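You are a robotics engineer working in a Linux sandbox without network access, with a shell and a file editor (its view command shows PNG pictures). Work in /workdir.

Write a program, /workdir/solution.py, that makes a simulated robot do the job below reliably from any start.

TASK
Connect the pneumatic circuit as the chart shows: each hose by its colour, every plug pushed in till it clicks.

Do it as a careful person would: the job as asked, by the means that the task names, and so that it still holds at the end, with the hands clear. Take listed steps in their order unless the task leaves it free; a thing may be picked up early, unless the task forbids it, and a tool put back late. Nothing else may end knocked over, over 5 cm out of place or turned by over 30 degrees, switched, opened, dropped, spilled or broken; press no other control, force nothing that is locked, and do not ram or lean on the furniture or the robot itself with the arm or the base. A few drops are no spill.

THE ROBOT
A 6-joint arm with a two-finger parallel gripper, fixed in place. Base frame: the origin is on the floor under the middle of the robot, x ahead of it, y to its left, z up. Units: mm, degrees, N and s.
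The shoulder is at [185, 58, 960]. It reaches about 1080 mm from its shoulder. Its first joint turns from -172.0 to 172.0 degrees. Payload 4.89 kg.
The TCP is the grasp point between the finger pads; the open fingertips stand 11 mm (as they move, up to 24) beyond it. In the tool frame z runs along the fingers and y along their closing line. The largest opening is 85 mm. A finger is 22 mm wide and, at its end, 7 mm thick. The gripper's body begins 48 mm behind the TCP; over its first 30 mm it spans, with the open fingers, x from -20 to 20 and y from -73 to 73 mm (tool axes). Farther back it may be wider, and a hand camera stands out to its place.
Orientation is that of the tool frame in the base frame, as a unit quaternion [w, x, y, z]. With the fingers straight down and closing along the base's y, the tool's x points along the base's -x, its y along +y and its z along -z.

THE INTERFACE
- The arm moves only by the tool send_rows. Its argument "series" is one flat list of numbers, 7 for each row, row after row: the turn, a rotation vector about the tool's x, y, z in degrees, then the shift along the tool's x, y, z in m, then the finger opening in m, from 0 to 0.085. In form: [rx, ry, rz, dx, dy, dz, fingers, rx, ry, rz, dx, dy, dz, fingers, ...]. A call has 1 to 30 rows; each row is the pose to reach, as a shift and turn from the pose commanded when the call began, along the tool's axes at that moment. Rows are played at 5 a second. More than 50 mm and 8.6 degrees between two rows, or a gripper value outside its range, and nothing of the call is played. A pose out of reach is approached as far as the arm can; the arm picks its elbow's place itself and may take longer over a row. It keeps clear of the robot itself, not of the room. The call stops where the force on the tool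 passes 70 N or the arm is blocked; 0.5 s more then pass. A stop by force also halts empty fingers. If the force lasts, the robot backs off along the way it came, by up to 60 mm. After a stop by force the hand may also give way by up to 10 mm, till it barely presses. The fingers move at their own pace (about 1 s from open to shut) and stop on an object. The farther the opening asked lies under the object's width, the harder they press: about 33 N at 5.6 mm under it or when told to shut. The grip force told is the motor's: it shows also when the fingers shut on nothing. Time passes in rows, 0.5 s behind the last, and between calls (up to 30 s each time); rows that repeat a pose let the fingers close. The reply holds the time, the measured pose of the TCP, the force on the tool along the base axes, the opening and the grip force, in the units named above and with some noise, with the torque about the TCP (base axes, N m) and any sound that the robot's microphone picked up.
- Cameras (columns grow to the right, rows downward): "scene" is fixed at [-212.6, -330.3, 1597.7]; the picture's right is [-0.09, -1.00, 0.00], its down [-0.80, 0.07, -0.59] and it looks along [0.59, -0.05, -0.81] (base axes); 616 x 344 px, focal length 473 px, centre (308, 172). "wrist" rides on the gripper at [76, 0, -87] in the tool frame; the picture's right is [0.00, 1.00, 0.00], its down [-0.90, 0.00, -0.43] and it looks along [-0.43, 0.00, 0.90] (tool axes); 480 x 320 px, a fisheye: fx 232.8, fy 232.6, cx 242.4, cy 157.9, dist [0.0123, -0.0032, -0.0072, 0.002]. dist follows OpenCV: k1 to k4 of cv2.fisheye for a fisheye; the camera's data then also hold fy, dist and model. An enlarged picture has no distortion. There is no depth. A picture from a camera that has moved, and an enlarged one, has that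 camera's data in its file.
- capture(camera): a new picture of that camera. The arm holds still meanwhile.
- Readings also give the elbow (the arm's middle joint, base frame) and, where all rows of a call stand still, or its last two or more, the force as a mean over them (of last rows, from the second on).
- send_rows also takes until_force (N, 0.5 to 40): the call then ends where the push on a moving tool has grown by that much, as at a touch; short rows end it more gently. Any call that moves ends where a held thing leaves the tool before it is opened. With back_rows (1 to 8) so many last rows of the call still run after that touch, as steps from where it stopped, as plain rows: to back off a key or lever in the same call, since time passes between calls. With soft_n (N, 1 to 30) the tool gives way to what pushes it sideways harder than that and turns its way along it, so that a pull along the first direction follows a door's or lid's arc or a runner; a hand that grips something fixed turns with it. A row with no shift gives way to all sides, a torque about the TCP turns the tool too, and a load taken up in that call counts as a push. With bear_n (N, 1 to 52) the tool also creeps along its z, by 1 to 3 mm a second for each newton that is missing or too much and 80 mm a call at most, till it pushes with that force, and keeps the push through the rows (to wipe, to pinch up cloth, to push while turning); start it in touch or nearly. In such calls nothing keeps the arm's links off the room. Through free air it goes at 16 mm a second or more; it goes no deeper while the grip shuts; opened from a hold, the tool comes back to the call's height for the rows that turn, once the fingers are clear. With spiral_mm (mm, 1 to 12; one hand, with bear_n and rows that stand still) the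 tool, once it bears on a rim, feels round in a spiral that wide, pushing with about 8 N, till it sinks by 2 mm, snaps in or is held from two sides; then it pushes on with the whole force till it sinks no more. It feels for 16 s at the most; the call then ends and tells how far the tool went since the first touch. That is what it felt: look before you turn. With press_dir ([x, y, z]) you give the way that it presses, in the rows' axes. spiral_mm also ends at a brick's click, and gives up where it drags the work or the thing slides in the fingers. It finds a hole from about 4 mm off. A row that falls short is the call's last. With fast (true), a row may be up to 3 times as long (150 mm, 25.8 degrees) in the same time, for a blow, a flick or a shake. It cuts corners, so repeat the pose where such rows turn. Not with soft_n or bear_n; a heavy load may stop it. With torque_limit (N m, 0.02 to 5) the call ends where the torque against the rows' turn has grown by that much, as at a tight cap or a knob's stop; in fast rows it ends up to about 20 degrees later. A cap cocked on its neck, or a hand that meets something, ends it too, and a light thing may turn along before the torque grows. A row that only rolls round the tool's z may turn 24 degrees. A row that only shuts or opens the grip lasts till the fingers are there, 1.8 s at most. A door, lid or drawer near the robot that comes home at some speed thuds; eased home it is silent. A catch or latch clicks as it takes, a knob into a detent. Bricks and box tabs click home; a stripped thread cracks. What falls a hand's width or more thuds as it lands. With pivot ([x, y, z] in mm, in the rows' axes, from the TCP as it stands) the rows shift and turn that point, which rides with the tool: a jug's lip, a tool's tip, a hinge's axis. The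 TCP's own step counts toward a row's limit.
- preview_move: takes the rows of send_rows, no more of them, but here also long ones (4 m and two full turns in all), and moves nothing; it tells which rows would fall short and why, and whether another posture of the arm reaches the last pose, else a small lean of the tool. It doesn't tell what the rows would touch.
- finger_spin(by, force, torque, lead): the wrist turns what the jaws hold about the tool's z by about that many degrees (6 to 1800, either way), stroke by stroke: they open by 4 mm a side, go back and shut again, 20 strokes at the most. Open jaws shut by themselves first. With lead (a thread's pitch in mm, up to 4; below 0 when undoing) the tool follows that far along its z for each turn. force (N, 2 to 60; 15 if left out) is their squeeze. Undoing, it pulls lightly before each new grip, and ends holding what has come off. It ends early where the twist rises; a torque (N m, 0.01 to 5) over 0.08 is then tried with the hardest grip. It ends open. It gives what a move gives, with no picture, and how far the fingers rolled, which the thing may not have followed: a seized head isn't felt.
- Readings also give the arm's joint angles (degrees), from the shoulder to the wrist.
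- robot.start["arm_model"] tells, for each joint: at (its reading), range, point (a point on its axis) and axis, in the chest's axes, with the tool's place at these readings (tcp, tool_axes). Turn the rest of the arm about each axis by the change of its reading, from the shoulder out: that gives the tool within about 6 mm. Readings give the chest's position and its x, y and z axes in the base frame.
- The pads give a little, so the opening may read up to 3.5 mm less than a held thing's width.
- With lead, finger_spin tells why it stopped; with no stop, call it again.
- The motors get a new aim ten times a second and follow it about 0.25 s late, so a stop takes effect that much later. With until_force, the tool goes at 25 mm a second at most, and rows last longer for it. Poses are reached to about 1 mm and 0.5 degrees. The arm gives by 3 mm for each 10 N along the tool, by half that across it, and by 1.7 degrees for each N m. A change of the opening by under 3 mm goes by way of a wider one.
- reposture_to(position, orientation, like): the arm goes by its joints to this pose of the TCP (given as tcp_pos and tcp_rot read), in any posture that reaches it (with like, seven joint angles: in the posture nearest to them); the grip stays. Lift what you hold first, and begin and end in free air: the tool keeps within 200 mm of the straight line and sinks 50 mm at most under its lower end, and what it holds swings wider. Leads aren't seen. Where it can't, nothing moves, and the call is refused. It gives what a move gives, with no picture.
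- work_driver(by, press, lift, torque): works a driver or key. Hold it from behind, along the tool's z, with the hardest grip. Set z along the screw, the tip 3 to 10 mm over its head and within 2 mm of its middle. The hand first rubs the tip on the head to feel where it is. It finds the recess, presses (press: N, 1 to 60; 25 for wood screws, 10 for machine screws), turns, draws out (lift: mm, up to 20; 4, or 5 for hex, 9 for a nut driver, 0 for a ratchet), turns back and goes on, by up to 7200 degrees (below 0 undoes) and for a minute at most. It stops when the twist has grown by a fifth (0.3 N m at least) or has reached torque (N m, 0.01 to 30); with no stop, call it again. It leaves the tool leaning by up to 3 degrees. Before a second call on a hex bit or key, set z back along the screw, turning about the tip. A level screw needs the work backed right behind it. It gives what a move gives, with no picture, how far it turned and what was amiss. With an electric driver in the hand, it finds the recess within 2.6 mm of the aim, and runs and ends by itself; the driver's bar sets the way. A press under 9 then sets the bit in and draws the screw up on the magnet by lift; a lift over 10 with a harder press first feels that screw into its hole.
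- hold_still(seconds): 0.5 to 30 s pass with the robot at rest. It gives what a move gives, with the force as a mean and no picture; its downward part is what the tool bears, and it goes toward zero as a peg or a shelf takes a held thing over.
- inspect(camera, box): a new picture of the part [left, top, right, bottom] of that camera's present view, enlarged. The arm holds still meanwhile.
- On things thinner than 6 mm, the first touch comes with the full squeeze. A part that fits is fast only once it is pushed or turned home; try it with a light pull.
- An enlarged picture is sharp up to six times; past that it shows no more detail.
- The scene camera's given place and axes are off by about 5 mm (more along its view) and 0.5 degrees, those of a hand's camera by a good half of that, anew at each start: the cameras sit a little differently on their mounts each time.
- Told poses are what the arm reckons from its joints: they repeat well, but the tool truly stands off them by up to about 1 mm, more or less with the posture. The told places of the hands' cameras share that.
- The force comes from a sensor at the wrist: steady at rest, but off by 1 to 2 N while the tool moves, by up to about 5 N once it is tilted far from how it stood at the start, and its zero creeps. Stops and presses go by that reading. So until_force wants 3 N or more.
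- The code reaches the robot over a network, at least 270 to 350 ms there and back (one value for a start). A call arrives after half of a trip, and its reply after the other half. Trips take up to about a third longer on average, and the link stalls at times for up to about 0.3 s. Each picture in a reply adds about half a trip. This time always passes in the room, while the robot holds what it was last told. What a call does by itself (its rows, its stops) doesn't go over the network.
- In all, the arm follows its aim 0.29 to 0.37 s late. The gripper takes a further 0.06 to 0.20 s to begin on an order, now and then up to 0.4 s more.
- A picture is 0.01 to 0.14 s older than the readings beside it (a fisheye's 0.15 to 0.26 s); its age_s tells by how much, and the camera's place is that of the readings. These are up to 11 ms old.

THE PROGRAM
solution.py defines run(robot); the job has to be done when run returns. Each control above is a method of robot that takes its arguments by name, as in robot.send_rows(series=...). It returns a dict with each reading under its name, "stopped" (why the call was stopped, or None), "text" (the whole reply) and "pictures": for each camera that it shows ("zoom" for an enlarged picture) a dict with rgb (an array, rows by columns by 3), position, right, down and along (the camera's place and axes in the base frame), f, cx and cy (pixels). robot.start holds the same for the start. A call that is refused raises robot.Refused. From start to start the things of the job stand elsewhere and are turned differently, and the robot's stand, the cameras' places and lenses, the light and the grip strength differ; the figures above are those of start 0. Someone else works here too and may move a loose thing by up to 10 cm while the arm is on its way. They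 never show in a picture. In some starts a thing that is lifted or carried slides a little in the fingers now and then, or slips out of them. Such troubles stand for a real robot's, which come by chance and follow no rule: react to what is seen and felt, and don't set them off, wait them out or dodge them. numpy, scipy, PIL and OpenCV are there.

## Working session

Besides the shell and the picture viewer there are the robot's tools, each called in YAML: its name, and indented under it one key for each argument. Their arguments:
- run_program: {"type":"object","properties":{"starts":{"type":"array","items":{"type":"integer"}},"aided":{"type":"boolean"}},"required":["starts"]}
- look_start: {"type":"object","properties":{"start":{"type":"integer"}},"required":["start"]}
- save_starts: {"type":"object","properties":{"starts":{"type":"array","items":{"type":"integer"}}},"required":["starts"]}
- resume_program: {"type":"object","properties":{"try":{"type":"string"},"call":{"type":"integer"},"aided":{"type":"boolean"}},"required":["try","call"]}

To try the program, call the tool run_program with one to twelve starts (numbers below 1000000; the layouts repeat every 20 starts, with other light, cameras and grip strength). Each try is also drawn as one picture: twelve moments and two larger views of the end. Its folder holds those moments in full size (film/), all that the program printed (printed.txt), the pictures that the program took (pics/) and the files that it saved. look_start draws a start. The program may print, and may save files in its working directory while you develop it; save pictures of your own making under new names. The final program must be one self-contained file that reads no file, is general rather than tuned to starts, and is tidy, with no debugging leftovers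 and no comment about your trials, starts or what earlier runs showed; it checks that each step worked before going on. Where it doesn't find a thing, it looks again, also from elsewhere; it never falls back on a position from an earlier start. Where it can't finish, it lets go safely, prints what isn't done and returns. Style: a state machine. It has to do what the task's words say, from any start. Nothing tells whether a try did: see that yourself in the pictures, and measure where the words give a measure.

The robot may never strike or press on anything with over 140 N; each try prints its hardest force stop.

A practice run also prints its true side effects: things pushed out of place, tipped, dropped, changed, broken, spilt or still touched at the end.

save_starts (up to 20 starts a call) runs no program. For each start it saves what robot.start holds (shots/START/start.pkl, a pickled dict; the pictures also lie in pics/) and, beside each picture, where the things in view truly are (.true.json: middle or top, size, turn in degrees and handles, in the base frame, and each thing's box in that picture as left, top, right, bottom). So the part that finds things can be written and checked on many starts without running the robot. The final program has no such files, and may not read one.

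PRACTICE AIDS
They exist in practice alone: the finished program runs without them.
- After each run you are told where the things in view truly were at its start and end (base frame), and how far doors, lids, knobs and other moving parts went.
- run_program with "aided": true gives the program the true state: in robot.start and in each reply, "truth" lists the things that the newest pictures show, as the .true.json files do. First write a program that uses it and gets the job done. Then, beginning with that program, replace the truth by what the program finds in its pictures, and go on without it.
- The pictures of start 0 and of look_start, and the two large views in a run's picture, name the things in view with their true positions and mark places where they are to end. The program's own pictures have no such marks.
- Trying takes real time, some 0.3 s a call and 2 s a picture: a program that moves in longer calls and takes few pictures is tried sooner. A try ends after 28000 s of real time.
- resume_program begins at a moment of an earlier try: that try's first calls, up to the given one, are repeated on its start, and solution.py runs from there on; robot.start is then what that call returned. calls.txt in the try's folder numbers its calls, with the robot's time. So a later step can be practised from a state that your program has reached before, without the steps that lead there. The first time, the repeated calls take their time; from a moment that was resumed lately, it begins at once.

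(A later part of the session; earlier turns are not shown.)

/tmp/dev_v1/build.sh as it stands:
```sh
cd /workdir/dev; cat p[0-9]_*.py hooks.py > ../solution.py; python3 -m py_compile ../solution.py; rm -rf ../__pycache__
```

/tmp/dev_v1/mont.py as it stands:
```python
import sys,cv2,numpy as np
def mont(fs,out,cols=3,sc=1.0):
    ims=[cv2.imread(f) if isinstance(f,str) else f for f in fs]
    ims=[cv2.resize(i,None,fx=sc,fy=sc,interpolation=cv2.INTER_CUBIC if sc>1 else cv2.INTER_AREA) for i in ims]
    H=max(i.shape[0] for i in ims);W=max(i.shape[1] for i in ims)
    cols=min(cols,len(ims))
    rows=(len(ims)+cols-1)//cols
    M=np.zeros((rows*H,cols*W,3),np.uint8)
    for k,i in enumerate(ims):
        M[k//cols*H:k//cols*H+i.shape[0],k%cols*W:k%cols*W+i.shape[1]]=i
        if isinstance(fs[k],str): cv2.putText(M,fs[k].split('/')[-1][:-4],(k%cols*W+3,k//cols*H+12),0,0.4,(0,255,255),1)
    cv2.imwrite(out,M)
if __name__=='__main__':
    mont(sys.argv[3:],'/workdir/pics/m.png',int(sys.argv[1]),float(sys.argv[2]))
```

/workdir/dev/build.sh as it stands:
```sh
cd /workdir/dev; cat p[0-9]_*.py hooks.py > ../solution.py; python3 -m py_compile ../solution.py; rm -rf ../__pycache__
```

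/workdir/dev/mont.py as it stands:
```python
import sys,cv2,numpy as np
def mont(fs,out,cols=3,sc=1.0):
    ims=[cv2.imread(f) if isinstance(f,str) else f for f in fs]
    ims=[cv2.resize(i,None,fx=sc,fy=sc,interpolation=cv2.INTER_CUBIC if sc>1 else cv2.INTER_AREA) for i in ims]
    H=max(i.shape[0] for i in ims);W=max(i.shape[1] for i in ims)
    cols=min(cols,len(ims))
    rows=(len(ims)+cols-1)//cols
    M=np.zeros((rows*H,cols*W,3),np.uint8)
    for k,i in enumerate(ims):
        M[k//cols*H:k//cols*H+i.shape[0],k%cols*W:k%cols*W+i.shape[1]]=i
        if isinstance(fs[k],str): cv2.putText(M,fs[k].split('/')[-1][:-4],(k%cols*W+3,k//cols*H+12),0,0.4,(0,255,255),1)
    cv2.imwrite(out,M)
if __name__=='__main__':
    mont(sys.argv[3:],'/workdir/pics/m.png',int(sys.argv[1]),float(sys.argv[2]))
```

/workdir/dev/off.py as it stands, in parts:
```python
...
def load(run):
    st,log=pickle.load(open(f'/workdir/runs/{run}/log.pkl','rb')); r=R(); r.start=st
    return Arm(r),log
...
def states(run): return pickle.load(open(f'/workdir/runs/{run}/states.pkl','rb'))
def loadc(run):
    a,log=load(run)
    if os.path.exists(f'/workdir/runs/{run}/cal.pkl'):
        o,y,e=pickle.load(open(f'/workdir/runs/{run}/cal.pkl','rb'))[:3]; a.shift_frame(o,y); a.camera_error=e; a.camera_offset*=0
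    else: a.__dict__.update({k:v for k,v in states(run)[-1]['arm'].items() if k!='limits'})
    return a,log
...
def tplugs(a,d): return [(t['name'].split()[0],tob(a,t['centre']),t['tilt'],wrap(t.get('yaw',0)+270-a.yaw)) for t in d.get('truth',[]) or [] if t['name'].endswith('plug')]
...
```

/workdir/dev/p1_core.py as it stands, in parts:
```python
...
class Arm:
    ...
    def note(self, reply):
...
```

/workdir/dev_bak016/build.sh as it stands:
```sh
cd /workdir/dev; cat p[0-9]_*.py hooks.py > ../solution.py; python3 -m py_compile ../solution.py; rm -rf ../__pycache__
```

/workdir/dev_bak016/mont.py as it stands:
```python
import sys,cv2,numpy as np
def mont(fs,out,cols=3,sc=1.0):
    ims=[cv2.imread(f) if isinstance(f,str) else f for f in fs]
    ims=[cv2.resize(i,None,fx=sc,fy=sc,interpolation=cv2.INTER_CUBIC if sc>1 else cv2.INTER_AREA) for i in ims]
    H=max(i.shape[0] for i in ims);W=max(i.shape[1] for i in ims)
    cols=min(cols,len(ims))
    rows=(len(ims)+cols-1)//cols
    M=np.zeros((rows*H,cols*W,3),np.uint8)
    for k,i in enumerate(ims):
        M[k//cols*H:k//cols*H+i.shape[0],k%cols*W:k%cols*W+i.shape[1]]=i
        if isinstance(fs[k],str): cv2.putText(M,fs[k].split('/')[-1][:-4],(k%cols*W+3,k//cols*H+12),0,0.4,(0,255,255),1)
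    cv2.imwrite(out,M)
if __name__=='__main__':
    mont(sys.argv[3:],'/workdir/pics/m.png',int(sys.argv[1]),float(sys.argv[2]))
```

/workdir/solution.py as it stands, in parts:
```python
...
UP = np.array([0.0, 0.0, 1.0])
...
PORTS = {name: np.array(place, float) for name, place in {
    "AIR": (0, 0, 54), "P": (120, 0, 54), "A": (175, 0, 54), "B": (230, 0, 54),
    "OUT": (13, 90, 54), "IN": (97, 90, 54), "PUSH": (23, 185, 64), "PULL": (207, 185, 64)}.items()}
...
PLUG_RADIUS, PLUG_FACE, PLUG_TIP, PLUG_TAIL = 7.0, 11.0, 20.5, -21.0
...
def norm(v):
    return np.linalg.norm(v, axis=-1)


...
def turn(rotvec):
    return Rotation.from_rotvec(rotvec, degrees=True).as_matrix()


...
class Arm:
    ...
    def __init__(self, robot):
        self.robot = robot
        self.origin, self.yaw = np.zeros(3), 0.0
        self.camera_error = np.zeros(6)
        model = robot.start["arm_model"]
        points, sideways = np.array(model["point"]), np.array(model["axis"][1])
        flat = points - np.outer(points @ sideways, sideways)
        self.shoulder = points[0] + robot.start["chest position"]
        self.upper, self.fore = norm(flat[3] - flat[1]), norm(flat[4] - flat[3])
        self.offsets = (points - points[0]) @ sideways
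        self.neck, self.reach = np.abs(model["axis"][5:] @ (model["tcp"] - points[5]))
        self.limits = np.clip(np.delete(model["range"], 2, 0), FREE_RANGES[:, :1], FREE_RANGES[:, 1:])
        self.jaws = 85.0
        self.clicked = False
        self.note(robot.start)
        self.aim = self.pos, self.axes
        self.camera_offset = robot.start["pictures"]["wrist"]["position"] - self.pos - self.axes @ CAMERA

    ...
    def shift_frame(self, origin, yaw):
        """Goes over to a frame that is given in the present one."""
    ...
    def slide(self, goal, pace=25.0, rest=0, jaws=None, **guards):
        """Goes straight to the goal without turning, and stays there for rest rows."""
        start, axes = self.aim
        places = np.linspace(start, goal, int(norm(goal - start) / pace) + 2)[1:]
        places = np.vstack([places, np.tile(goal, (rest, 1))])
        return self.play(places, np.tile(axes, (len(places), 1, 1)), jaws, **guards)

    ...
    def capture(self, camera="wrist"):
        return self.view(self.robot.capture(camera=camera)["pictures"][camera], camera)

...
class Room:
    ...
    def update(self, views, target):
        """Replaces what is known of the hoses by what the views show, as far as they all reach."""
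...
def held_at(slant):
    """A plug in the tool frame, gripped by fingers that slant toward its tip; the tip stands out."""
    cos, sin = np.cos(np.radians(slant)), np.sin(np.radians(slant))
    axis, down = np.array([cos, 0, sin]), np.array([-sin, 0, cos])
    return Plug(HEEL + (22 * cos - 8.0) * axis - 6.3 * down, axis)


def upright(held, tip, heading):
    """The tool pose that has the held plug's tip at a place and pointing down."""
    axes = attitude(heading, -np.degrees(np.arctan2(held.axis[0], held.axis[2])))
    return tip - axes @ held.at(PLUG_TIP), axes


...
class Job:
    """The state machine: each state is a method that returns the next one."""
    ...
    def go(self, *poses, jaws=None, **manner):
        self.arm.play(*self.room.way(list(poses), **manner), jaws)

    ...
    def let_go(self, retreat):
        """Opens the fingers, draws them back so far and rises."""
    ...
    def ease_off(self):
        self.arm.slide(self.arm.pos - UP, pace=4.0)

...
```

```bash
cd /workdir; cp dev/final_v1.py solution.py; cat >> solution.py <<'EOF'


def run(robot):
    job = Job(robot); arm = job.arm
    arm.shift_frame(np.array([576.7, -159.8, 740.0]), -135.0)
    held = held_at(45)
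    pos, axes = upright(held, PORTS["PUSH"] - (PLUG_TIP - PLUG_FACE - 2) * UP, 180.0)
    job.go((pos - 35 * axes[:, 2] + 120 * UP, axes), (pos - 35 * axes[:, 2], axes), jaws=26.0)
    def tell(what):
        r = robot.capture(camera="wrist")
        print(what, np.round(arm.pos - pos, 1), np.round(arm.force, 1), arm.opening, arm.reply.get("heard"),
              [t["centre"] for t in r["truth"] if t["name"] == "black hose plug"])
    tell("before")
    arm.slide(pos, pace=5.0, rest=2, until_force=7.0)
    tell("at")
    arm.slide(arm.aim[0], rest=2, jaws=0.0)
    tell("shut")
    idle = arm.force[2]
    for _ in range(8):
        arm.slide(arm.aim[0] + 1.0 * UP, pace=1.0, rest=2)
        tell("pull")
        if arm.force[2] - idle < -14:
            break
EOF
```

```text
(no output)
```

resume_program:
  try: "021_start45"
  call: 315
  aided: true

```text
start 45: the program crashed; ended at 662 s after 0 calls; force stops 0; side effects: none; picture: runs/022_start45/film.png
truly, at the start (base frame, mm): red hose middle [369.0, -591.0, 743.0]; red hose plug middle [305.0, -505.0, 747.0], turned -129.0 degrees; red hose plug middle [272.0, -546.0, 747.0], turned -129.0 degrees; blue hose middle [821.0, -160.0, 743.0]; blue hose plug middle [748.0, -81.0, 747.0], turned -123.0 degrees; blue hose plug middle [719.0, -125.0, 747.0], turned -123.0 degrees; black hose middle [394.0, -468.0, 743.0]; black hose plug middle [314.0, -390.0, 747.0], turned -106.0 degrees; black hose plug middle [300.0, -440.0, 747.0], turned -106.0 degrees; orange hose middle [675.0, -101.0, 743.0]; orange hose plug middle [623.0, -12.0, 747.0], turned -145.0 degrees; orange hose plug middle [580.0, -42.0, 747.0], turned -145.0 degrees
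truly, at the end (base frame, mm): red hose middle [481.0, -195.0, 858.0]; red hose plug middle [577.0, -160.0, 805.0], turned -135.0 degrees; red hose plug middle [492.0, -245.0, 805.0], turned -4.0 degrees; blue hose middle [551.0, -315.0, 822.0]; blue hose plug middle [453.0, -284.0, 805.0], turned -179.0 degrees; blue hose plug middle [572.0, -291.0, 806.0], turned -149.0 degrees; black hose middle [703.0, -305.0, 832.0]; black hose plug middle [690.0, -308.0, 817.0], turned -66.0 degrees; black hose plug middle [631.0, -233.0, 805.0], turned -92.0 degrees; orange hose middle [497.0, -407.0, 810.0]; orange hose plug middle [414.0, -323.0, 805.0], turned -179.0 degrees; orange hose plug middle [562.0, -437.0, 815.0], turned 131.0 degrees
Traceback (most recent call last):
  File "solution.py", line 1602, in run
    job = Job(robot); arm = job.arm
  File "solution.py", line 1243, in __init__
    self.arm = Arm(robot)
               ~~~^^^^^^^
  File "solution.py", line 185, in __init__
    self.camera_offset = robot.start["pictures"]["wrist"]["position"] - self.pos - self.axes @ CAMERA
                         ~~~~~~~~~~~~~~~~~~~~~~~^^^^^^^^^
KeyError: 'wrist'
```

```bash
cd /workdir; python3 - <<'EOF'
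import pickle
st,_=pickle.load(open('runs/020_start24/log.pkl','rb'))
s=open('solution.py').read()
s=s.replace('''    job = Job(robot); arm = job.arm
''','''    robot.start.update(robot.capture(camera="wrist")); robot.start.setdefault("arm_model", %r)
    job = Job(robot); arm = job.arm
'''%(st['arm_model'],))
open('solution.py','w').write(s)
EOF
tail -22 solution.py | cut -c1-200 | head -4
```

```text
def run(robot):
    robot.start.update(robot.capture(camera="wrist")); robot.start.setdefault("arm_model", {'at': [-13.73, -1.24, 0.0, 95.03, 93.81, 90.02, -13.74], 'range': [[-170.0, 170.0], [-95.0, 112.0], [0.0, 0.
    job = Job(robot); arm = job.arm
    arm.shift_frame(np.array([576.7, -159.8, 740.0]), -135.0)
```

resume_program:
  try: "021_start45"
  call: 315
  aided: true

```text
start 45: the program ran to its end; ended at 693 s after 23 calls; force stops 0; side effects: pn black hose a is still touched; picture: runs/023_start45/film.png
truly, at the start (base frame, mm): red hose middle [369.0, -591.0, 743.0]; red hose plug middle [305.0, -505.0, 747.0], turned -129.0 degrees; red hose plug middle [272.0, -546.0, 747.0], turned -129.0 degrees; blue hose middle [821.0, -160.0, 743.0]; blue hose plug middle [748.0, -81.0, 747.0], turned -123.0 degrees; blue hose plug middle [719.0, -125.0, 747.0], turned -123.0 degrees; black hose middle [394.0, -468.0, 743.0]; black hose plug middle [314.0, -390.0, 747.0], turned -106.0 degrees; black hose plug middle [300.0, -440.0, 747.0], turned -106.0 degrees; orange hose middle [675.0, -101.0, 743.0]; orange hose plug middle [623.0, -12.0, 747.0], turned -145.0 degrees; orange hose plug middle [580.0, -42.0, 747.0], turned -145.0 degrees
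truly, at the end (base frame, mm): red hose middle [481.0, -195.0, 858.0]; red hose plug middle [577.0, -160.0, 805.0], turned -135.0 degrees; red hose plug middle [492.0, -245.0, 805.0], turned -4.0 degrees; blue hose middle [551.0, -315.0, 822.0]; blue hose plug middle [453.0, -284.0, 805.0], turned -179.0 degrees; blue hose plug middle [572.0, -291.0, 806.0], turned -149.0 degrees; black hose middle [704.0, -305.0, 833.0]; black hose plug middle [690.0, -308.0, 825.0], turned -66.0 degrees; black hose plug middle [631.0, -233.0, 805.0], turned -92.0 degrees; orange hose middle [497.0, -407.0, 810.0]; orange hose plug middle [414.0, -323.0, 805.0], turned -179.0 degrees; orange hose plug middle [562.0, -437.0, 815.0], turned 131.0 degrees; circuit chart middle [710.0, -551.0, 873.0], turned -133.0 degrees
before [-25.3   0.6  25.5] [ 1.1 -0.1  2.1] 26.5 None [[690.0, -308.0, 817.0], [631.0, -233.0, 805.0]]
at [-0.2  0.3  0.9] [1.2 0.2 2.1] 26.5 None [[690.0, -308.0, 817.0], [631.0, -233.0, 805.0]]
shut [-0.3  0.3  0.9] [ 1.1 -0.   2.1] 13.9 None [[690.0, -308.0, 817.0], [631.0, -233.0, 805.0]]
pull [-0.2  0.3  1. ] [0.9 0.4 2. ] 13.9 None [[690.0, -308.0, 817.0], [631.0, -233.0, 805.0]]
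pull [-0.1  0.3  1.9] [ 3.2 -0.8  1.8] 13.9 None [[690.0, -308.0, 818.0], [631.0, -233.0, 805.0]]
pull [0.  0.3 2.3] [ 1.2  0.1 -0.3] 13.9 None [[690.0, -308.0, 818.0], [631.0, -233.0, 805.0]]
pull [-0.   0.4  2.7] [ 3.1 -1.  -0.2] 13.9 None [[690.0, -308.0, 819.0], [631.0, -233.0, 805.0]]
pull [-0.   0.4  5.5] [ 1.6 -0.7 -0.8] 13.6 None [[690.0, -308.0, 821.0], [631.0, -233.0, 805.0]]
pull [-0.2  0.4  5.4] [ 3.5 -0.9 -0.9] 13.6 None [[690.0, -308.0, 821.0], [631.0, -233.0, 805.0]]
pull [-0.2  0.4  7.7] [ 1.8 -0.7  2.7] 13.6 pop [[690.0, -308.0, 824.0], [631.0, -233.0, 805.0]]
pull [-0.2  0.4  8.6] [1.6 0.2 2.3] 13.6 None [[690.0, -308.0, 825.0], [631.0, -233.0, 805.0]]
```

```bash
cd /workdir; cat > dev/pull.py <<'EOF'
import pickle,sys
# usage: pull.py AIRx AIRy port:heading ...
st,_=pickle.load(open('/workdir/runs/020_start24/log.pkl','rb'))
s=open('/workdir/dev/final_v1.py').read()+'''

def run(robot):
    robot.start.update(robot.capture(camera="wrist")); robot.start.setdefault("arm_model", %r)
    job = Job(robot); arm = job.arm
    arm.shift_frame(np.array([%s, %s, 740.0]), -135.0)
    held = held_at(45)
    for port, heading in %r:
        pos, axes = upright(held, PORTS[port] - (PLUG_TIP - PLUG_FACE - 2) * UP, heading)
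        job.go((pos - 35 * axes[:, 2] + 120 * UP, axes), (pos - 35 * axes[:, 2], axes), jaws=26.0)
        place = arm.origin + turn(arm.yaw * UP) @ PORTS[port]
        def tell(what):
            r = robot.capture(camera="wrist")
            print(port, what, np.round(arm.pos - pos, 1)[2], np.round(arm.force, 1), arm.reply.get("heard") or "",
                  [t["centre"][2] for t in r["truth"] if t["name"].endswith("plug") and norm((t["centre"] - place)[:2]) < 10])
        arm.slide(pos, pace=5.0, rest=2, until_force=7.0)
        arm.slide(arm.aim[0], rest=2, jaws=0.0)
        tell("shut")
        idle = arm.force[2]
        for _ in range(12):
            arm.slide(arm.aim[0] + 1.2 * UP, pace=1.0, rest=2)
            tell("pull")
            if arm.pos[2] - pos[2] > 6:
                break
        job.let_go(35)
'''%(st['arm_model'],sys.argv[1],sys.argv[2],[(a.split(':')[0],float(a.split(':')[1])) for a in sys.argv[3:]])
open('/workdir/solution.py','w').write(s)
EOF
python3 dev/pull.py 576.7 -159.8 PULL:0 AIR:135 IN:170
```

```text
(no output)
```

resume_program:
  try: "021_start45"
  call: 315
  aided: true

```text
start 45: the program ran to its end; ended at 761 s after 60 calls; force stops 0; side effects: none; picture: runs/024_start45/film.png
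truly, at the start (base frame, mm): red hose middle [369.0, -591.0, 743.0]; red hose plug middle [305.0, -505.0, 747.0], turned -129.0 degrees; red hose plug middle [272.0, -546.0, 747.0], turned -129.0 degrees; blue hose middle [821.0, -160.0, 743.0]; blue hose plug middle [748.0, -81.0, 747.0], turned -123.0 degrees; blue hose plug middle [719.0, -125.0, 747.0], turned -123.0 degrees; black hose middle [394.0, -468.0, 743.0]; black hose plug middle [314.0, -390.0, 747.0], turned -106.0 degrees; black hose plug middle [300.0, -440.0, 747.0], turned -106.0 degrees; orange hose middle [675.0, -101.0, 743.0]; orange hose plug middle [623.0, -12.0, 747.0], turned -145.0 degrees; orange hose plug middle [580.0, -42.0, 747.0], turned -145.0 degrees
truly, at the end (base frame, mm): red hose middle [439.0, -214.0, 812.0]; red hose plug middle [528.0, -136.0, 769.0], turned -93.0 degrees; red hose plug middle [492.0, -245.0, 805.0], turned -4.0 degrees; blue hose middle [551.0, -315.0, 824.0]; blue hose plug middle [453.0, -284.0, 805.0], turned -179.0 degrees; blue hose plug middle [572.0, -292.0, 812.0], turned -150.0 degrees; black hose middle [703.0, -305.0, 832.0]; black hose plug middle [690.0, -308.0, 817.0], turned -66.0 degrees; black hose plug middle [631.0, -233.0, 805.0], turned -92.0 degrees; orange hose middle [501.0, -402.0, 810.0]; orange hose plug middle [414.0, -323.0, 805.0], turned -179.0 degrees; orange hose plug middle [569.0, -436.0, 822.0], turned 131.0 degrees; circuit chart middle [710.0, -551.0, 873.0], turned -133.0 degrees
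PULL shut 1.2 [ 3.5 -2.6  0.7]  [815.0]
PULL pull 1.2 [ 2.9 -2.7 -0.2]  [815.0]
PULL pull 1.3 [ 3.5 -2.8 -3.9]  [815.0]
PULL pull 2.4 [ 4.8 -2.9 -9.2]  [816.0]
PULL pull 3.2 [ 5.2 -3.2 -9.5]  [817.0]
PULL pull 3.8 [ 2.3 -2.2 -9.4]  [818.0]
PULL pull 4.7 [ 3.9 -2.9 -9.5]  [819.0]
PULL pull 8.7 [ 2.5 -3.5 -1.2] pop [823.0]
AIR shut -1.4 [2.3 1.4 3. ]  [805.0]
AIR pull -1.4 [ 2.   1.4 -0.7]  [805.0]
AIR pull -1.3 [ 1.4  2.  -5. ]  [805.0]
AIR pull -0.4 [ 1.2  2.1 -6.4]  [806.0]
AIR pull 0.9 [ 1.2  1.7 -6.7]  [808.0]
AIR pull 2.2 [ 1.3  1.8 -6.7]  [809.0]
AIR pull 4.6 [ 1.9  1.7 -0.6]  [811.0]
AIR pull 6.9 [2.6 1.6 1.8] pop [814.0]
IN shut -0.3 [ 1.7 -0.2  2.4]  [806.0]
IN pull -0.2 [ 1.3  0.6 -1.2]  [806.0]
IN pull -0.2 [ 0.6  0.7 -5.2]  [806.0]
IN pull 1.1 [-0.   0.6 -7. ]  [807.0]
IN pull 1.9 [-0.2  0.4 -7.2]  [807.0]
IN pull 3.1 [-0.1  0.2 -7.5]  [808.0]
IN pull 6.1 [ 0.4 -0.6 -1.4]  [812.0]
```

```bash
cd /workdir; awk '{printf "%s:%s%s ", $1,$2,($4=="inspect"?"*":"")}' runs/021_start45/calls.txt | cut -c1-3400; sh dev/build.sh
```

```text
1:0.2 2:0.7* 3:3.8 4:4.1* 5:7.9 6:8.2* 7:11.7 8:12.0* 9:15.5 10:15.8* 11:19.3 12:19.6* 13:22.0 14:22.3* 15:25.4 16:25.7* 17:27.6 18:27.9* 19:29.9 20:30.2* 21:35.5 22:35.8* 23:37.8 24:38.2* 25:40.1 26:40.4* 27:46.2 28:46.5* 29:48.5 30:48.8* 31:50.7 32:51.0* 33:55.7 34:56.0* 35:58.1 36:59.9 37:61.6 38:65.1 39:70.7 40:77.2 41:82.9 42:84.8 43:85.2* 44:87.7 45:90.0 46:91.8 47:93.5 48:95.2 49:97.0 50:98.8 51:100.1 52:101.7 53:106.0 54:109.4 55:109.7* 56:112.5 57:112.8* 58:115.6 59:115.9* 60:118.8 61:119.2* 62:121.1 63:121.4* 64:123.5 65:123.8* 66:128.5 67:129.1* 68:131.2 69:133.1 70:134.9 71:138.4 72:145.4 73:151.1 74:153.1 75:154.6 76:156.1 77:156.4* 78:159.2 79:160.7 80:162.2 81:164.6 82:166.3 83:168.1 84:169.8 85:171.6 86:172.9 87:174.2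 88:178.6 89:184.0 90:184.3* 91:186.4 92:186.7* 93:189.0 94:189.3* 95:192.6 96:192.9* 97:198.6 98:198.9* 99:200.8 100:201.1* 101:203.1 102:203.4* 103:209.4 104:209.7* 105:211.9 106:213.8 107:215.8 108:219.3 109:224.5 110:230.8 111:236.6 112:238.5 113:240.0 114:241.6 115:241.9* 116:244.4 117:245.9 118:247.4 119:249.6 120:251.4 121:253.1 122:254.8 123:256.5 124:257.9 125:259.9 126:264.2 127:267.6 128:267.9* 129:270.7 130:271.0* 131:272.9 132:273.2* 133:277.1 134:277.5* 135:279.4 136:279.7* 137:281.6 138:281.9* 139:286.2 140:286.5* 141:288.5 142:290.2 143:292.1 144:295.9 145:302.8 146:308.0 147:309.9 148:310.2* 149:312.6 150:314.2 151:315.7 152:317.9 153:319.6 154:321.4 155:323.1 156:324.8 157:326.2 158:328.6 159:332.9 160:337.7 161:338.0* 162:340.1 163:340.5* 164:342.6 165:342.9* 166:346.4 167:346.8* 168:350.8 169:351.1* 170:353.9 171:354.2* 172:356.2 173:356.5* 174:361.0 175:361.3* 176:363.2 177:365.0 178:366.7 179:370.2 180:375.6 181:382.4 182:388.1 183:390.1 184:391.6 185:393.2 186:393.5* 187:396.1 188:397.6 189:399.1 190:401.5 191:403.2 192:405.0 193:406.7 194:408.4 195:409.8 196:411.8 197:416.1 198:420.4 199:420.6* 200:422.6 201:422.9* 202:424.8 203:425.1* 204:427.8 205:428.1* 206:430.9 207:431.2* 208:433.1 209:433.4* 210:438.6 211:438.9* 212:440.9 213:442.8 214:444.8 215:448.3 216:455.3 217:459.6 218:461.5 219:463.1 220:464.6 221:464.9* 222:467.4 223:468.9 224:470.5 225:472.6 226:474.3 227:476.1 228:477.8 229:479.6 230:480.9 231:482.5 232:487.0 233:491.3 234:491.6* 235:493.7 236:494.1* 237:496.2 238:496.5* 239:499.6 240:499.9* 241:505.6 242:505.9* 243:508.8 244:509.1* 245:511.1 246:511.4* 247:517.2 248:517.5* 249:519.6 250:521.6 251:523.3 252:526.9 253:532.0 254:539.0 255:542.3 256:547.8 257:549.8 258:551.3 259:552.9 260:553.2* 261:555.6 262:557.9 263:559.6 264:561.4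 265:563.1 266:564.9 267:566.2 268:568.1 269:572.5 270:575.1 271:575.4* 272:577.5 273:577.8* 274:579.7 275:580.1* 276:582.9 277:583.2* 278:585.3 279:585.5* 280:587.5 281:587.8* 282:594.4 283:594.7* 284:596.7 285:598.6 286:600.5 287:604.0 288:611.0 289:615.4 290:617.3 291:618.8 292:620.4 293:620.8* 294:623.7 295:625.2 296:626.8 297:627.1* 298:629.9 299:631.5 300:633.0 301:635.2 302:636.9 303:638.6 304:640.4 305:642.1 306:643.5 307:645.9 308:650.2 309:653.0 310:653.3* 311:655.6 312:655.9* 313:658.1 314:658.5* 315:661.8 
```

run_program:
  starts: [45,40]
  aided: true

```text
start 45: the program ran to its end; ended at 661 s after 313 calls; force stops 0; side effects: none; picture: runs/025_start45/film.png
truly, at the start (base frame, mm): red hose middle [369.0, -591.0, 743.0]; red hose plug middle [305.0, -505.0, 747.0], turned -129.0 degrees; red hose plug middle [272.0, -546.0, 747.0], turned -129.0 degrees; blue hose middle [821.0, -160.0, 743.0]; blue hose plug middle [748.0, -81.0, 747.0], turned -123.0 degrees; blue hose plug middle [719.0, -125.0, 747.0], turned -123.0 degrees; black hose middle [394.0, -468.0, 743.0]; black hose plug middle [314.0, -390.0, 747.0], turned -106.0 degrees; black hose plug middle [300.0, -440.0, 747.0], turned -106.0 degrees; orange hose middle [675.0, -101.0, 743.0]; orange hose plug middle [623.0, -12.0, 747.0], turned -145.0 degrees; orange hose plug middle [580.0, -42.0, 747.0], turned -145.0 degrees
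truly, at the end (base frame, mm): red hose middle [563.0, -240.0, 825.0]; red hose plug middle [492.0, -245.0, 805.0], turned -154.0 degrees; red hose plug middle [576.0, -160.0, 806.0], turned -135.0 degrees; blue hose middle [553.0, -315.0, 826.0]; blue hose plug middle [453.0, -283.0, 805.0], turned -180.0 degrees; blue hose plug middle [572.0, -292.0, 805.0], turned -150.0 degrees; black hose middle [707.0, -301.0, 830.0]; black hose plug middle [692.0, -307.0, 816.0], turned -64.0 degrees; black hose plug middle [631.0, -233.0, 805.0], turned -89.0 degrees; orange hose middle [495.0, -408.0, 810.0]; orange hose plug middle [414.0, -323.0, 805.0], turned 180.0 degrees; orange hose plug middle [562.0, -437.0, 815.0], turned 139.0 degrees
All eight plugs have clicked in.

start 40: the program ran to its end; ended at 689 s after 323 calls; force stops 0; side effects: none; picture: runs/025_start40/film.png
truly, at the start (base frame, mm): red hose middle [262.0, -723.0, 743.0]; red hose plug middle [202.0, -634.0, 747.0], turned -132.0 degrees; red hose plug middle [167.0, -673.0, 747.0], turned -132.0 degrees; blue hose middle [695.0, -125.0, 743.0]; blue hose plug middle [641.0, -32.0, 747.0], turned -136.0 degrees; blue hose plug middle [603.0, -68.0, 747.0], turned -136.0 degrees; black hose middle [259.0, -554.0, 743.0]; black hose plug middle [175.0, -482.0, 747.0], turned -106.0 degrees; black hose plug middle [160.0, -532.0, 747.0], turned -106.0 degrees; orange hose middle [661.0, -318.0, 743.0]; orange hose plug middle [625.0, -221.0, 747.0], turned -154.0 degrees; orange hose plug middle [578.0, -244.0, 747.0], turned -154.0 degrees; yellow cloth middle [-6.0, -762.0, 757.0], its own corners [[118.0, -745.0, 745.0], [-1.0, -626.0, 745.0], [-127.0,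 -763.0, 745.0], [10.0, -881.0, 745.0]], 45% lying open
truly, at the end (base frame, mm): red hose middle [471.0, -342.0, 835.0]; red hose plug middle [388.0, -352.0, 809.0], turned -130.0 degrees; red hose plug middle [471.0, -266.0, 805.0], turned -107.0 degrees; blue hose middle [425.0, -345.0, 819.0]; blue hose plug middle [466.0, -398.0, 805.0], turned 41.0 degrees; blue hose plug middle [347.0, -390.0, 805.0], turned 165.0 degrees; black hose middle [612.0, -373.0, 821.0]; black hose plug middle [525.0, -339.0, 805.0], turned -149.0 degrees; black hose plug middle [586.0, -413.0, 816.0], turned -78.0 degrees; orange hose middle [390.0, -512.0, 810.0]; orange hose plug middle [308.0, -429.0, 805.0], turned 167.0 degrees; orange hose plug middle [456.0, -543.0, 815.0], turned 149.0 degrees
All eight plugs have clicked in.
```

```bash
cd /workdir/dev; grep -n -A32 'PLAN.*red' ../runs/025_start40/log.txt | cut -c1-170 | head -70; cat > t37.py <<'EOF'
exec(open('off.py').read())
run,port=sys.argv[1:3]; lo,hi=int(sys.argv[3]),int(sys.argv[4])
a,lg=loadc(run); S={s['i']:s['state'] for s in states(run)}
for i in range(lo,min(hi,len(lg))):
    n,kw,d=lg[i]
    if i in S: print('--',S[i])
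    if n=='send_rows':
        a.note(d); print(i,a.pos-PORTS[port],a.force,np.array(d['wrist_torque'])*10,a.opening,d.get('heard') or '')
    else:
        print(i,'   ',[(t[0],t[1]-PORTS[port]-11*UP,t[2]) for t in tplugs(a,d) if norm(t[1]-PORTS[port])<25])
EOF
```

```text
78:245 PLAN t=521 red [502.6  72.5   7. ] hd -87 rise 0 sc 1.30 slant 45 jaws 25 gcost 0.0 -> AIR h -60 cost 4.0 spot [-215.   60.] 165
79-247    pregrasp 1.30 [ 0.4 -0.1  0. ] 0.05
80-250    closed 14.00 26.00 [-0.2  0.6  1.5] [-0.4 -0.1  0.7]
81-251   leg [501.8  89.2 136.2] [-0.2  0.9  0.6] 14.00
82-252   leg [508.5 127.1 464.1] [-2.5 -0.1 -1.7] 14.00
83-254   leg [-240.1   32.6  463.7] [-1.9  0.1 -1.3] 14.00
84-255   leg [  8.8 -15.7 131.8] [-2.1  0.1 -0.8] 14.00
85-259    held 0.71 [-0.  -0.   0.2] 0.00 ring [-1.5  0.2]
86-263    probe (0, 0) 2.97 5.30
87-264   push 7.93 9.82 False
88-265   push 5.43 9.40 False
89-266   push 3.13 10.21 True
90-267   push 2.93 16.87 True
91:282 PLAN t=602 red [-211.6   62.3    7. ] hd -168 rise 0 sc 1.30 slant 45 jaws 25 gcost 0.0 -> P h -60 cost 2.4
92-284    pregrasp 1.30 [-0.1 -0.5  0. ] 0.38
93-287    closed 14.00 25.90 [-2.5  0.3  0.3] [ 0.1 -0.3  0.7]
94-288   leg [-194.9   65.9  135.6] [-2.   0.3 -0.5] 14.00
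95-290   leg [129.5 -16.8 131.4] [-2.8  0.5 -0.8] 14.00
96-294    held 0.65 [-0.9 -0.  -0.4] 0.00 ring [-0.5  0.2]
97-297    probe (0, 0) 3.05 4.96
98-298   push 7.65 8.66 False
99-299   push 5.85 12.29 False
100-300   push 4.85 16.17 False
101-301   push 4.05 21.52 False
102-302 !! press_home
103-309    neck 7.90 [-0.5  0.8  0.2]
104-310   push 9.52 5.22 False
105-311   push 9.42 12.33 False
106-312   push 9.12 16.69 False
107-313   push 7.42 19.18 True
```

```bash
cd /workdir/dev; python3 t37.py 025_start40 P 290 330; grep -A22 'PLAN.*black.*PUSH' ../runs/025_start45/log.txt | cut -c1-150 | head -16; python3 t37.py 025_start45 PUSH 146 166
```

```text
-- line_up
290 [  8.7 -15.8  47.8] [-2.4  0.1 -0.4] [-1.8  1.4 -1.6] 14.0 
291 [  9.8 -16.6  48.2] [-2.7  0.4 -0.6] [-1.7  1.5 -1.7] 14.0 
292 [  9.1 -16.   48.2] [-2.2  0.2 -0.9] [-1.7  0.9 -1.4] 14.0 
293     []
294 [  9.3 -16.5  40.8] [-2.1  0.6 -0.1] [-1.5  1.7 -1.3] 14.0 
295 [  9.7 -16.5  40.8] [-2.4  0.7 -0.5] [-1.4  1.7 -1.4] 14.0 
-- plug_in
296 [  9.8 -16.8  34.6] [-3.3  0.4  4.5] [-1.2  0.6 -0.9] 14.0 
297 [  9.8 -16.8  33.3] [-4.6 -0.3  8.2] [-1.4 -0.3 -1.1] 14.0 
298 [  9.8 -17.   31.5] [-4.  -0.5 11.8] [-1.6 -0.5 -1.3] 14.0 
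299 [ 10.  -16.5  30.5] [-5.2 -1.7 15.7] [-0.7 -0.9 -0.6] 14.0 
300 [  9.8 -16.7  29.7] [-4.7  0.4 21. ] [-1.9 -2.8 -0.8] 14.0 
301 [  9.6 -16.4  30. ] [-3.7  1.5  5.3] [-1.7 -0.3 -1.3] 14.0 
-- press_home
302 [  9.4 -16.6  30.1] [-3.6 -0.4 -0.7] [-1.8  1.3 -1.8] 23.0 
303 [ 0.9 -0.4 53.4] [-0.2  0.5 -0.1] [0.2 0.8 0. ] 23.8 
304 [ 0.2  0.2 54.4] [-0.4  0.6 -0.4] [ 0.4  1.1 -0.1] 23.8 
305 [ 0.2  0.3 55.6] [-0.1  0.3 -0.7] [0.2 0.4 0. ] 23.8 
306 [-0.6 -0.2 54.5] [-0.2  0.6  0.1] [0.5 0.8 0.1] 23.8 
307 [-0.5 -0.3 54.5] [-0.4  0.7  0.1] [-0.1  1.   0. ] 23.8 
308 [-0.6 -0.2 54.5] [-0.5  0.8  0.2] [0.3 1.2 0. ] 7.9 
309 [-0.5 -0.1 54.5] [-0.8 -0.3  5.3] [0.7 1.1 0.1] 7.9 
310 [-0.5  0.7 54.4] [-1.2 -0.3 12.4] [0.4 1.4 0. ] 7.9 
311 [-0.5  1.2 54.1] [-1.5  0.9 16.8] [-0.2  0.4  0.1] 7.9 
312 [-0.3  2.1 52.4] [-1.9  2.  19.3] [-0.9  0.5 -0.1] 8.3 snap
313 [-0.4  2.7 53.9] [-0.8  0.   6.5] [-0.2  0.4  0.1] 8.3 
-- withdraw
314 [-0.4  2.7 53.9] [-0.2  0.3  0.2] [-0.2  0.9  0.1] 24.1 
315 [ -0.8   1.4 233.7] [-0.1  1.1  0. ] [0.9 1.4 0. ] 24.1 
-- check_board
316 [ 69.8 171.3 370.6] [-0.7  0.4  0. ] [-0.3  1.2  0.2] 85.3 
317     [('red', array([-0.5,  2. ,  3.8]), 5)]
318 [-59.7 206.6 365. ] [0.3 0.7 0.3] [ 1.   0.1 -0.3] 85.3 
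319     [('red', array([-0.5,  2. ,  3.8]), 5)]
320 [-26.   74.5 385.7] [-0.4  1.4  0.1] [ 0.8  1.8 -0.1] 85.3 
321     [('red', array([-0.5,  2. ,  3.8]), 5)]
-- finish
322 [  9.8  38.7 344. ] [-0.6  0.9  0.3] [0.3 1.7 0. ] 85.3 
142 PLAN t=290 black [-174.7    6.2    7. ] hd -110 rise 0 sc 0.96 slant 45 jaws 25 gcost 0.3 -> PUSH h 15 cost 1.3
144    pregrasp 1.13 [1.1 0.4 0. ] 1.07
147    closed 13.90 34.00 [3.3 0.2 1.8] [-0.  -0.8  0.5]
148   leg [-168.8   21.7  135.5] [3.8 0.3 1.1] 13.90
150   leg [ 40.8 189.7 141.6] [ 3.3 -2.3 -0.4] 13.90
152    held 0.70 [-0.3 -0.2  1.6] 0.00 ring [1.5 0.4]
154    probe (0, 0) 3.49 5.87
155   push 6.91 9.16 False
156   push 5.91 12.33 False
157   push 2.11 9.84 True
158   push 1.91 15.86 True
169 chart [187.9 272.8   0.    2.2] True
175 PLAN t=362 blue [-193.2   40.3    7. ] hd -142 rise 0 sc 1.30 slant 45 jaws 25 gcost 0.6 -> A h -135 cost 3.1 spot [415. -30.] 0
177    pregrasp 1.30 [1.1 0.7 0. ] 0.05
180    closed 13.90 34.10 [ 3.5 -1.3  0.9] [ 0.9 -0.7  0.6]
181   leg [-179.7   50.1  135.7] [ 4.1 -1.6  0. ] 13.90
146 [-192.8 -164.7  -38. ] [3.3 0.2 1.8] [ 2.  -2.7 -2.9] 13.9 
-- carry
147 [-191.8 -163.3   71.5] [3.8 0.3 1.1] [ 2.5 -2.6 -3.3] 13.9 
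148 [-143.   -23.   152.6] [ 1.8 -2.8 -0.5] [-0.9 -3.3 -1.5] 13.9 
149 [17.8  4.7 77.6] [ 3.3 -2.3 -0.4] [ 1.  -3.3 -2.1] 13.9 
-- line_up
150 [17.8  4.5 48.4] [ 3.5 -2.2  0.8] [ 0.1 -2.9 -2. ] 13.9 
151     []
152 [18.2  5.5 38.8] [ 3.2 -2.1 -0.5] [ 1.2 -3.4 -2. ] 13.9 
-- plug_in
153 [17.8  5.7 32.3] [ 2.8 -3.3  5.4] [ 1.3 -3.8 -2.3] 13.9 
154 [17.9  5.7 30.7] [ 3.  -4.4  8.7] [ 2.2 -3.9 -2.2] 13.9 
155 [17.9  5.7 29.7] [ 2.7 -5.3 11.8] [ 2.7 -4.3 -2.5] 13.9 
156 [17.8  5.5 25.9] [ 2.5 -5.1  9.3] [ 2.3 -3.5 -1.8] 13.9 snap
157 [17.9  5.5 25.7] [ 2.4 -6.5 15.4] [ 3.3 -3.8 -1.3] 13.9 
158 [17.8  5.5 25.8] [ 2.5 -4.6  6.2] [ 1.1 -3.7 -2.3] 13.9 
-- withdraw
159 [17.8  5.5 25.8] [ 3.3 -2.6  0.5] [-0.1 -3.2 -2.4] 23.5 
160 [ 41.8  12.  224.7] [ 3.  -2.2 -0.5] [ 1.1 -3.3 -2.1] 23.5 
-- check_board
161 [167.4 -16.9 355.5] [ 1.  -1.3  0. ] [ 0.  -1.9 -0.4] 85.3 
162     [('black', array([-0.1,  0.8,  2.1]), 1)]
163 [ 38.2  17.7 349.2] [ 1.3 -0.1  0.8] [ 1.5 -1.7 -0.6] 85.3 
164     [('black', array([-0.1,  0.8,  2.1]), 1)]
165 [  72.  -114.7  371.4] [ 0.4 -0.9 -0.1] [-0.6 -1.3  0.2] 85.3 
```

```bash
cd /workdir; python3 dev/pull.py 576.7 -159.8 PUSH:180
```

```text
(no output)
```

resume_program:
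  try: "021_start45"
  call: 161
  aided: true

```text
start 45: the program ran to its end; ended at 368 s after 17 calls; force stops 0; side effects: pn black hose is still touched; picture: runs/026_start45/film.png
truly, at the start (base frame, mm): red hose middle [369.0, -591.0, 743.0]; red hose plug middle [305.0, -505.0, 747.0], turned -129.0 degrees; red hose plug middle [272.0, -546.0, 747.0], turned -129.0 degrees; blue hose middle [821.0, -160.0, 743.0]; blue hose plug middle [748.0, -81.0, 747.0], turned -123.0 degrees; blue hose plug middle [719.0, -125.0, 747.0], turned -123.0 degrees; black hose middle [394.0, -468.0, 743.0]; black hose plug middle [314.0, -390.0, 747.0], turned -106.0 degrees; black hose plug middle [300.0, -440.0, 747.0], turned -106.0 degrees; orange hose middle [675.0, -101.0, 743.0]; orange hose plug middle [623.0, -12.0, 747.0], turned -145.0 degrees; orange hose plug middle [580.0, -42.0, 747.0], turned -145.0 degrees
truly, at the end (base frame, mm): red hose middle [369.0, -591.0, 743.0]; red hose plug middle [305.0, -505.0, 747.0], turned -129.0 degrees; red hose plug middle [272.0, -546.0, 747.0], turned -129.0 degrees; blue hose middle [735.0, -165.0, 743.0]; blue hose plug middle [741.0, -56.0, 747.0], turned -158.0 degrees; blue hose plug middle [634.0, -92.0, 747.0], turned -137.0 degrees; black hose middle [683.0, -270.0, 955.0]; black hose plug middle [689.0, -249.0, 966.0], turned -59.0 degrees; black hose plug middle [632.0, -233.0, 805.0], turned -92.0 degrees; orange hose middle [497.0, -407.0, 810.0]; orange hose plug middle [414.0, -323.0, 805.0], turned -179.0 degrees; orange hose plug middle [562.0, -437.0, 815.0], turned 131.0 degrees; circuit chart middle [710.0, -551.0, 873.0], turned -133.0 degrees
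PUSH shut 0.5 [1.4 0.1 2.2]  [817.0]
PUSH pull 0.7 [ 1.   0.3 -0.9]  [817.0]
PUSH pull 1.4 [ 1.  -0.4 -2.6]  [818.0]
PUSH pull 1.8 [ 0.7  0.  -4.6]  [818.0]
PUSH pull 2.3 [ 0.7  2.6 -7.7]  [819.0]
PUSH pull 6.1 [ 1.3  1.7 -2.7] pop [823.0]
```

```bash
cd /workdir; cat > dev/pull2.py <<'EOF'
import pickle,sys
# usage: pull2.py AIRx AIRy port:heading:lift,lift,... 
st,_=pickle.load(open('/workdir/runs/020_start24/log.pkl','rb'))
s=open('/workdir/dev/final_v1.py').read()+'''

def run(robot):
    robot.start.update(robot.capture(camera="wrist")); robot.start.setdefault("arm_model", %r)
    job = Job(robot); arm = job.arm
    arm.shift_frame(np.array([%s, %s, 740.0]), -135.0)
    held = held_at(45)
    for port, heading, lifts in %r:
        pos, axes = upright(held, PORTS[port] - (PLUG_TIP - PLUG_FACE - 2) * UP, heading)
        job.go((pos - 35 * axes[:, 2] + 120 * UP, axes), (pos - 35 * axes[:, 2], axes), jaws=26.0)
        place = arm.origin + turn(arm.yaw * UP) @ PORTS[port]
        def true():
            r = robot.capture(camera="wrist")
            return [t["centre"][2] for t in r["truth"] if t["name"].endswith("plug") and norm((t["centre"] - place)[:2]) < 10]
        arm.slide(pos, pace=5.0, rest=2, until_force=7.0)
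        arm.slide(arm.aim[0], rest=2)
        idle = arm.force[2]
        arm.slide(arm.aim[0], rest=2, jaws=0.0)
        z0 = arm.pos[2]
        print(port, true())
        def tell():
            print("%%.1f:%%.1f%%s" %% (arm.pos[2] - z0, arm.force[2] - idle, arm.reply.get("heard") or ""), end="  ")
        for lift in lifts:
            print(" up", end=" ")
            for _ in range(20):
                if arm.pos[2] - z0 >= lift: break
                arm.slide(arm.aim[0] + 0.8 * UP, pace=1.0, rest=2); tell()
            print(true())
            print(" down", end=" ")
            for _ in range(25):
                arm.slide(arm.aim[0] - 1.0 * UP, pace=1.0, rest=2); tell()
                if arm.force[2] - idle > 15: break
            print(true())
        job.ease_off()
        job.let_go(35)
'''%(st['arm_model'],sys.argv[1],sys.argv[2],[(a.split(':')[0],float(a.split(':')[1]),[float(x) for x in a.split(':')[2].split(',')]) for a in sys.argv[3:]])
open('/workdir/solution.py','w').write(s)
EOF
python3 dev/pull2.py 576.7 -159.8 PUSH:180:-1,-0.5,0.5,1.5 AIR:135:1,2,3,4,5
```

```text
(no output)
```

resume_program:
  try: "021_start45"
  call: 315
  aided: true

```text
start 45: the program ran to its end; ended at 973 s after 195 calls; force stops 0; side effects: none; picture: runs/027_start45/film.png
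truly, at the start (base frame, mm): red hose middle [369.0, -591.0, 743.0]; red hose plug middle [305.0, -505.0, 747.0], turned -129.0 degrees; red hose plug middle [272.0, -546.0, 747.0], turned -129.0 degrees; blue hose middle [821.0, -160.0, 743.0]; blue hose plug middle [748.0, -81.0, 747.0], turned -123.0 degrees; blue hose plug middle [719.0, -125.0, 747.0], turned -123.0 degrees; black hose middle [394.0, -468.0, 743.0]; black hose plug middle [314.0, -390.0, 747.0], turned -106.0 degrees; black hose plug middle [300.0, -440.0, 747.0], turned -106.0 degrees; orange hose middle [675.0, -101.0, 743.0]; orange hose plug middle [623.0, -12.0, 747.0], turned -145.0 degrees; orange hose plug middle [580.0, -42.0, 747.0], turned -145.0 degrees
truly, at the end (base frame, mm): red hose middle [481.0, -196.0, 858.0]; red hose plug middle [577.0, -160.0, 805.0], turned -135.0 degrees; red hose plug middle [492.0, -245.0, 805.0], turned -4.0 degrees; blue hose middle [551.0, -315.0, 822.0]; blue hose plug middle [453.0, -284.0, 805.0], turned -179.0 degrees; blue hose plug middle [572.0, -291.0, 806.0], turned -149.0 degrees; black hose middle [703.0, -305.0, 831.0]; black hose plug middle [690.0, -308.0, 818.0], turned -65.0 degrees; black hose plug middle [631.0, -233.0, 805.0], turned -92.0 degrees; orange hose middle [497.0, -407.0, 810.0]; orange hose plug middle [414.0, -323.0, 805.0], turned -179.0 degrees; orange hose plug middle [562.0, -437.0, 815.0], turned 131.0 degrees; circuit chart middle [710.0, -551.0, 873.0], turned -133.0 degrees
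PUSH [817.0]
 up [817.0]
 down -0.1:3.0  -0.1:5.6  -0.1:8.1  -0.2:10.6  -0.2:13.0  -0.3:15.1  [817.0]
 up [817.0]
 down -0.8:16.8  [817.0]
 up -0.8:15.7  -0.8:13.5  -0.8:11.3  -0.7:9.0  -0.7:6.9  -0.7:6.2  -0.7:3.8  -0.6:1.2  -0.1:0.4  0.5:0.2  [818.0]
 down 0.5:0.4  0.5:3.0  0.5:5.5  0.4:7.9  0.4:10.2  0.3:12.7  0.1:14.7  -0.2:16.8  [818.0]
 up -0.2:15.3  -0.2:13.1  -0.2:10.7  -0.2:10.6  -0.2:8.4  -0.1:6.0  -0.1:3.7  0.0:1.2  0.7:-0.6  1.3:-1.2  1.6:-2.6  [819.0]
 down 1.6:-0.6  1.5:2.7  1.5:5.3  1.4:7.5  1.4:10.0  1.0:11.7  0.9:11.8  0.5:14.5  -0.2:16.4  [818.0]
AIR [805.0]
 up 0.0:0.2  0.1:-3.5  0.2:-7.5  1.2:-9.1  [806.0]
 down 1.2:-5.1  1.1:-0.9  1.1:2.7  1.0:5.6  1.0:8.4  -0.1:9.0  -0.1:11.5  -0.2:14.4  -0.2:16.9  [805.0]
 up -0.2:14.8  -0.2:12.0  -0.2:9.5  -0.1:6.5  -0.1:6.4  -0.1:3.4  -0.1:0.3  0.0:-3.5  0.1:-7.4  0.9:-8.5  1.7:-8.7  2.6:-9.1  [808.0]
 down 2.6:-5.1  2.5:-0.8  2.5:3.0  2.4:5.9  2.3:8.9  1.2:9.0  0.2:8.8  -0.1:10.7  -0.1:11.6  -0.1:14.6  -0.2:17.3  [805.0]
 up -0.2:17.3  -0.2:14.8  -0.1:12.1  -0.1:9.3  -0.1:6.7  0.0:3.9  0.0:3.5  0.0:0.3  0.1:-3.6  0.2:-7.7  0.9:-9.1  2.1:-9.2  2.1:-9.1  3.1:-9.4  [809.0]
 down 3.1:-5.2  3.0:-0.9  3.0:2.6  2.9:5.7  2.8:8.6  2.1:8.7  0.7:8.7  0.7:8.4  -0.2:8.9  -0.2:11.7  -0.3:14.5  -0.3:17.4  [805.0]
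 up -0.3:17.5  -0.3:14.8  -0.3:12.1  -0.2:9.2  -0.2:6.5  -0.2:3.8  -0.2:3.5  -0.1:0.4  -0.1:-3.6  0.1:-8.0  1.0:-9.2  1.8:-9.4  1.8:-9.1  3.4:-9.3  5.8:-4.7  [811.0]
 down 5.8:2.3  5.6:5.4  5.4:7.0  5.1:8.3  4.0:10.5  3.7:11.5  1.5:9.5  1.4:9.1  0.4:9.3  -0.1:11.1  -0.1:12.3  -0.1:15.2  [805.0]
 up -0.1:15.2  -0.1:12.5  -0.1:9.6  0.0:6.9  0.0:4.3  0.0:4.0  0.0:0.8  0.1:-3.3  0.2:-7.4  1.0:-8.9  2.1:-9.1  2.7:-9.1  2.7:-8.7  6.0:-5.2  [811.0]
 down 5.9:2.2  5.8:5.3  5.2:7.1  4.9:8.3  4.0:10.4  3.7:11.8  3.5:12.4  1.3:9.0  0.2:8.9  -0.3:10.9  -0.3:12.3  -0.3:15.2  [805.0]
```

```bash
cd /workdir; cat > dev/pull3.py <<'EOF'
import pickle,sys,textwrap
# usage: pull3.py AIRx AIRy port heading  < body
st,_=pickle.load(open('/workdir/runs/020_start24/log.pkl','rb'))
s=open('/workdir/dev/final_v1.py').read()+'''

def run(robot):
    np.set_printoptions(precision=1, suppress=True)
    robot.start.update(robot.capture(camera="wrist")); robot.start.setdefault("arm_model", %r)
    job = Job(robot); arm = job.arm
    arm.shift_frame(np.array([%s, %s, 740.0]), -135.0)
    held = held_at(45)
    port, heading = %r, %s
    pos, axes = upright(held, PORTS[port] - (PLUG_TIP - PLUG_FACE - 2) * UP, heading)
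    job.go((pos - 35 * axes[:, 2] + 120 * UP, axes), (pos - 35 * axes[:, 2], axes), jaws=26.0)
    place = arm.origin + turn(arm.yaw * UP) @ PORTS[port]
    def true():
        r = robot.capture(camera="wrist")
        return [(t["centre"], t["tilt"]) for t in r["truth"] if t["name"].endswith("plug") and norm((t["centre"] - place)[:2]) < 10]
    print(true())
    arm.slide(pos, pace=5.0, rest=2, until_force=7.0)
    arm.slide(arm.aim[0], rest=2)
    idle = arm.force.copy()
    arm.slide(arm.aim[0], rest=2, jaws=0.0)
    z0 = arm.pos[2]
    def tell(what=""):
        print(what, "aim", arm.aim[0] - np.r_[pos[:2], z0], "at", arm.pos - np.r_[pos[:2], z0], "F", arm.force - idle, arm.reply.get("heard") or "")
    def move(d):
        arm.slide(arm.aim[0] + np.array(d, float), pace=1.3, rest=2); tell()
    tell(true())
'''%(st['arm_model'],sys.argv[1],sys.argv[2],sys.argv[3],sys.argv[4])+textwrap.indent(sys.stdin.read(),'    ')+'''
    job.ease_off()
    job.let_go(35)
    print(true())
'''
open('/workdir/solution.py','w').write(s)
EOF
python3 dev/pull3.py 576.7 -159.8 PUSH 180 <<'EOF'
move([0,0,-5.5])
for d in ([1,0,0],[1,0,0],[-1,0,0],[-1,0,0],[-1,0,0],[-1,0,0],[1,0,0],[1,0,0]): move(d)
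print(true())
for d in ([0,1,0],[0,1,0],[0,-1,0],[0,-1,0],[0,-1,0],[0,-1,0],[0,1,0],[0,1,0]): move(d)
print(true())
move([0,0,-2]); print(true())
for _ in range(6): move([0,0,1.5])
move([0,0,-8])
EOF
```

```text
(no output)
```

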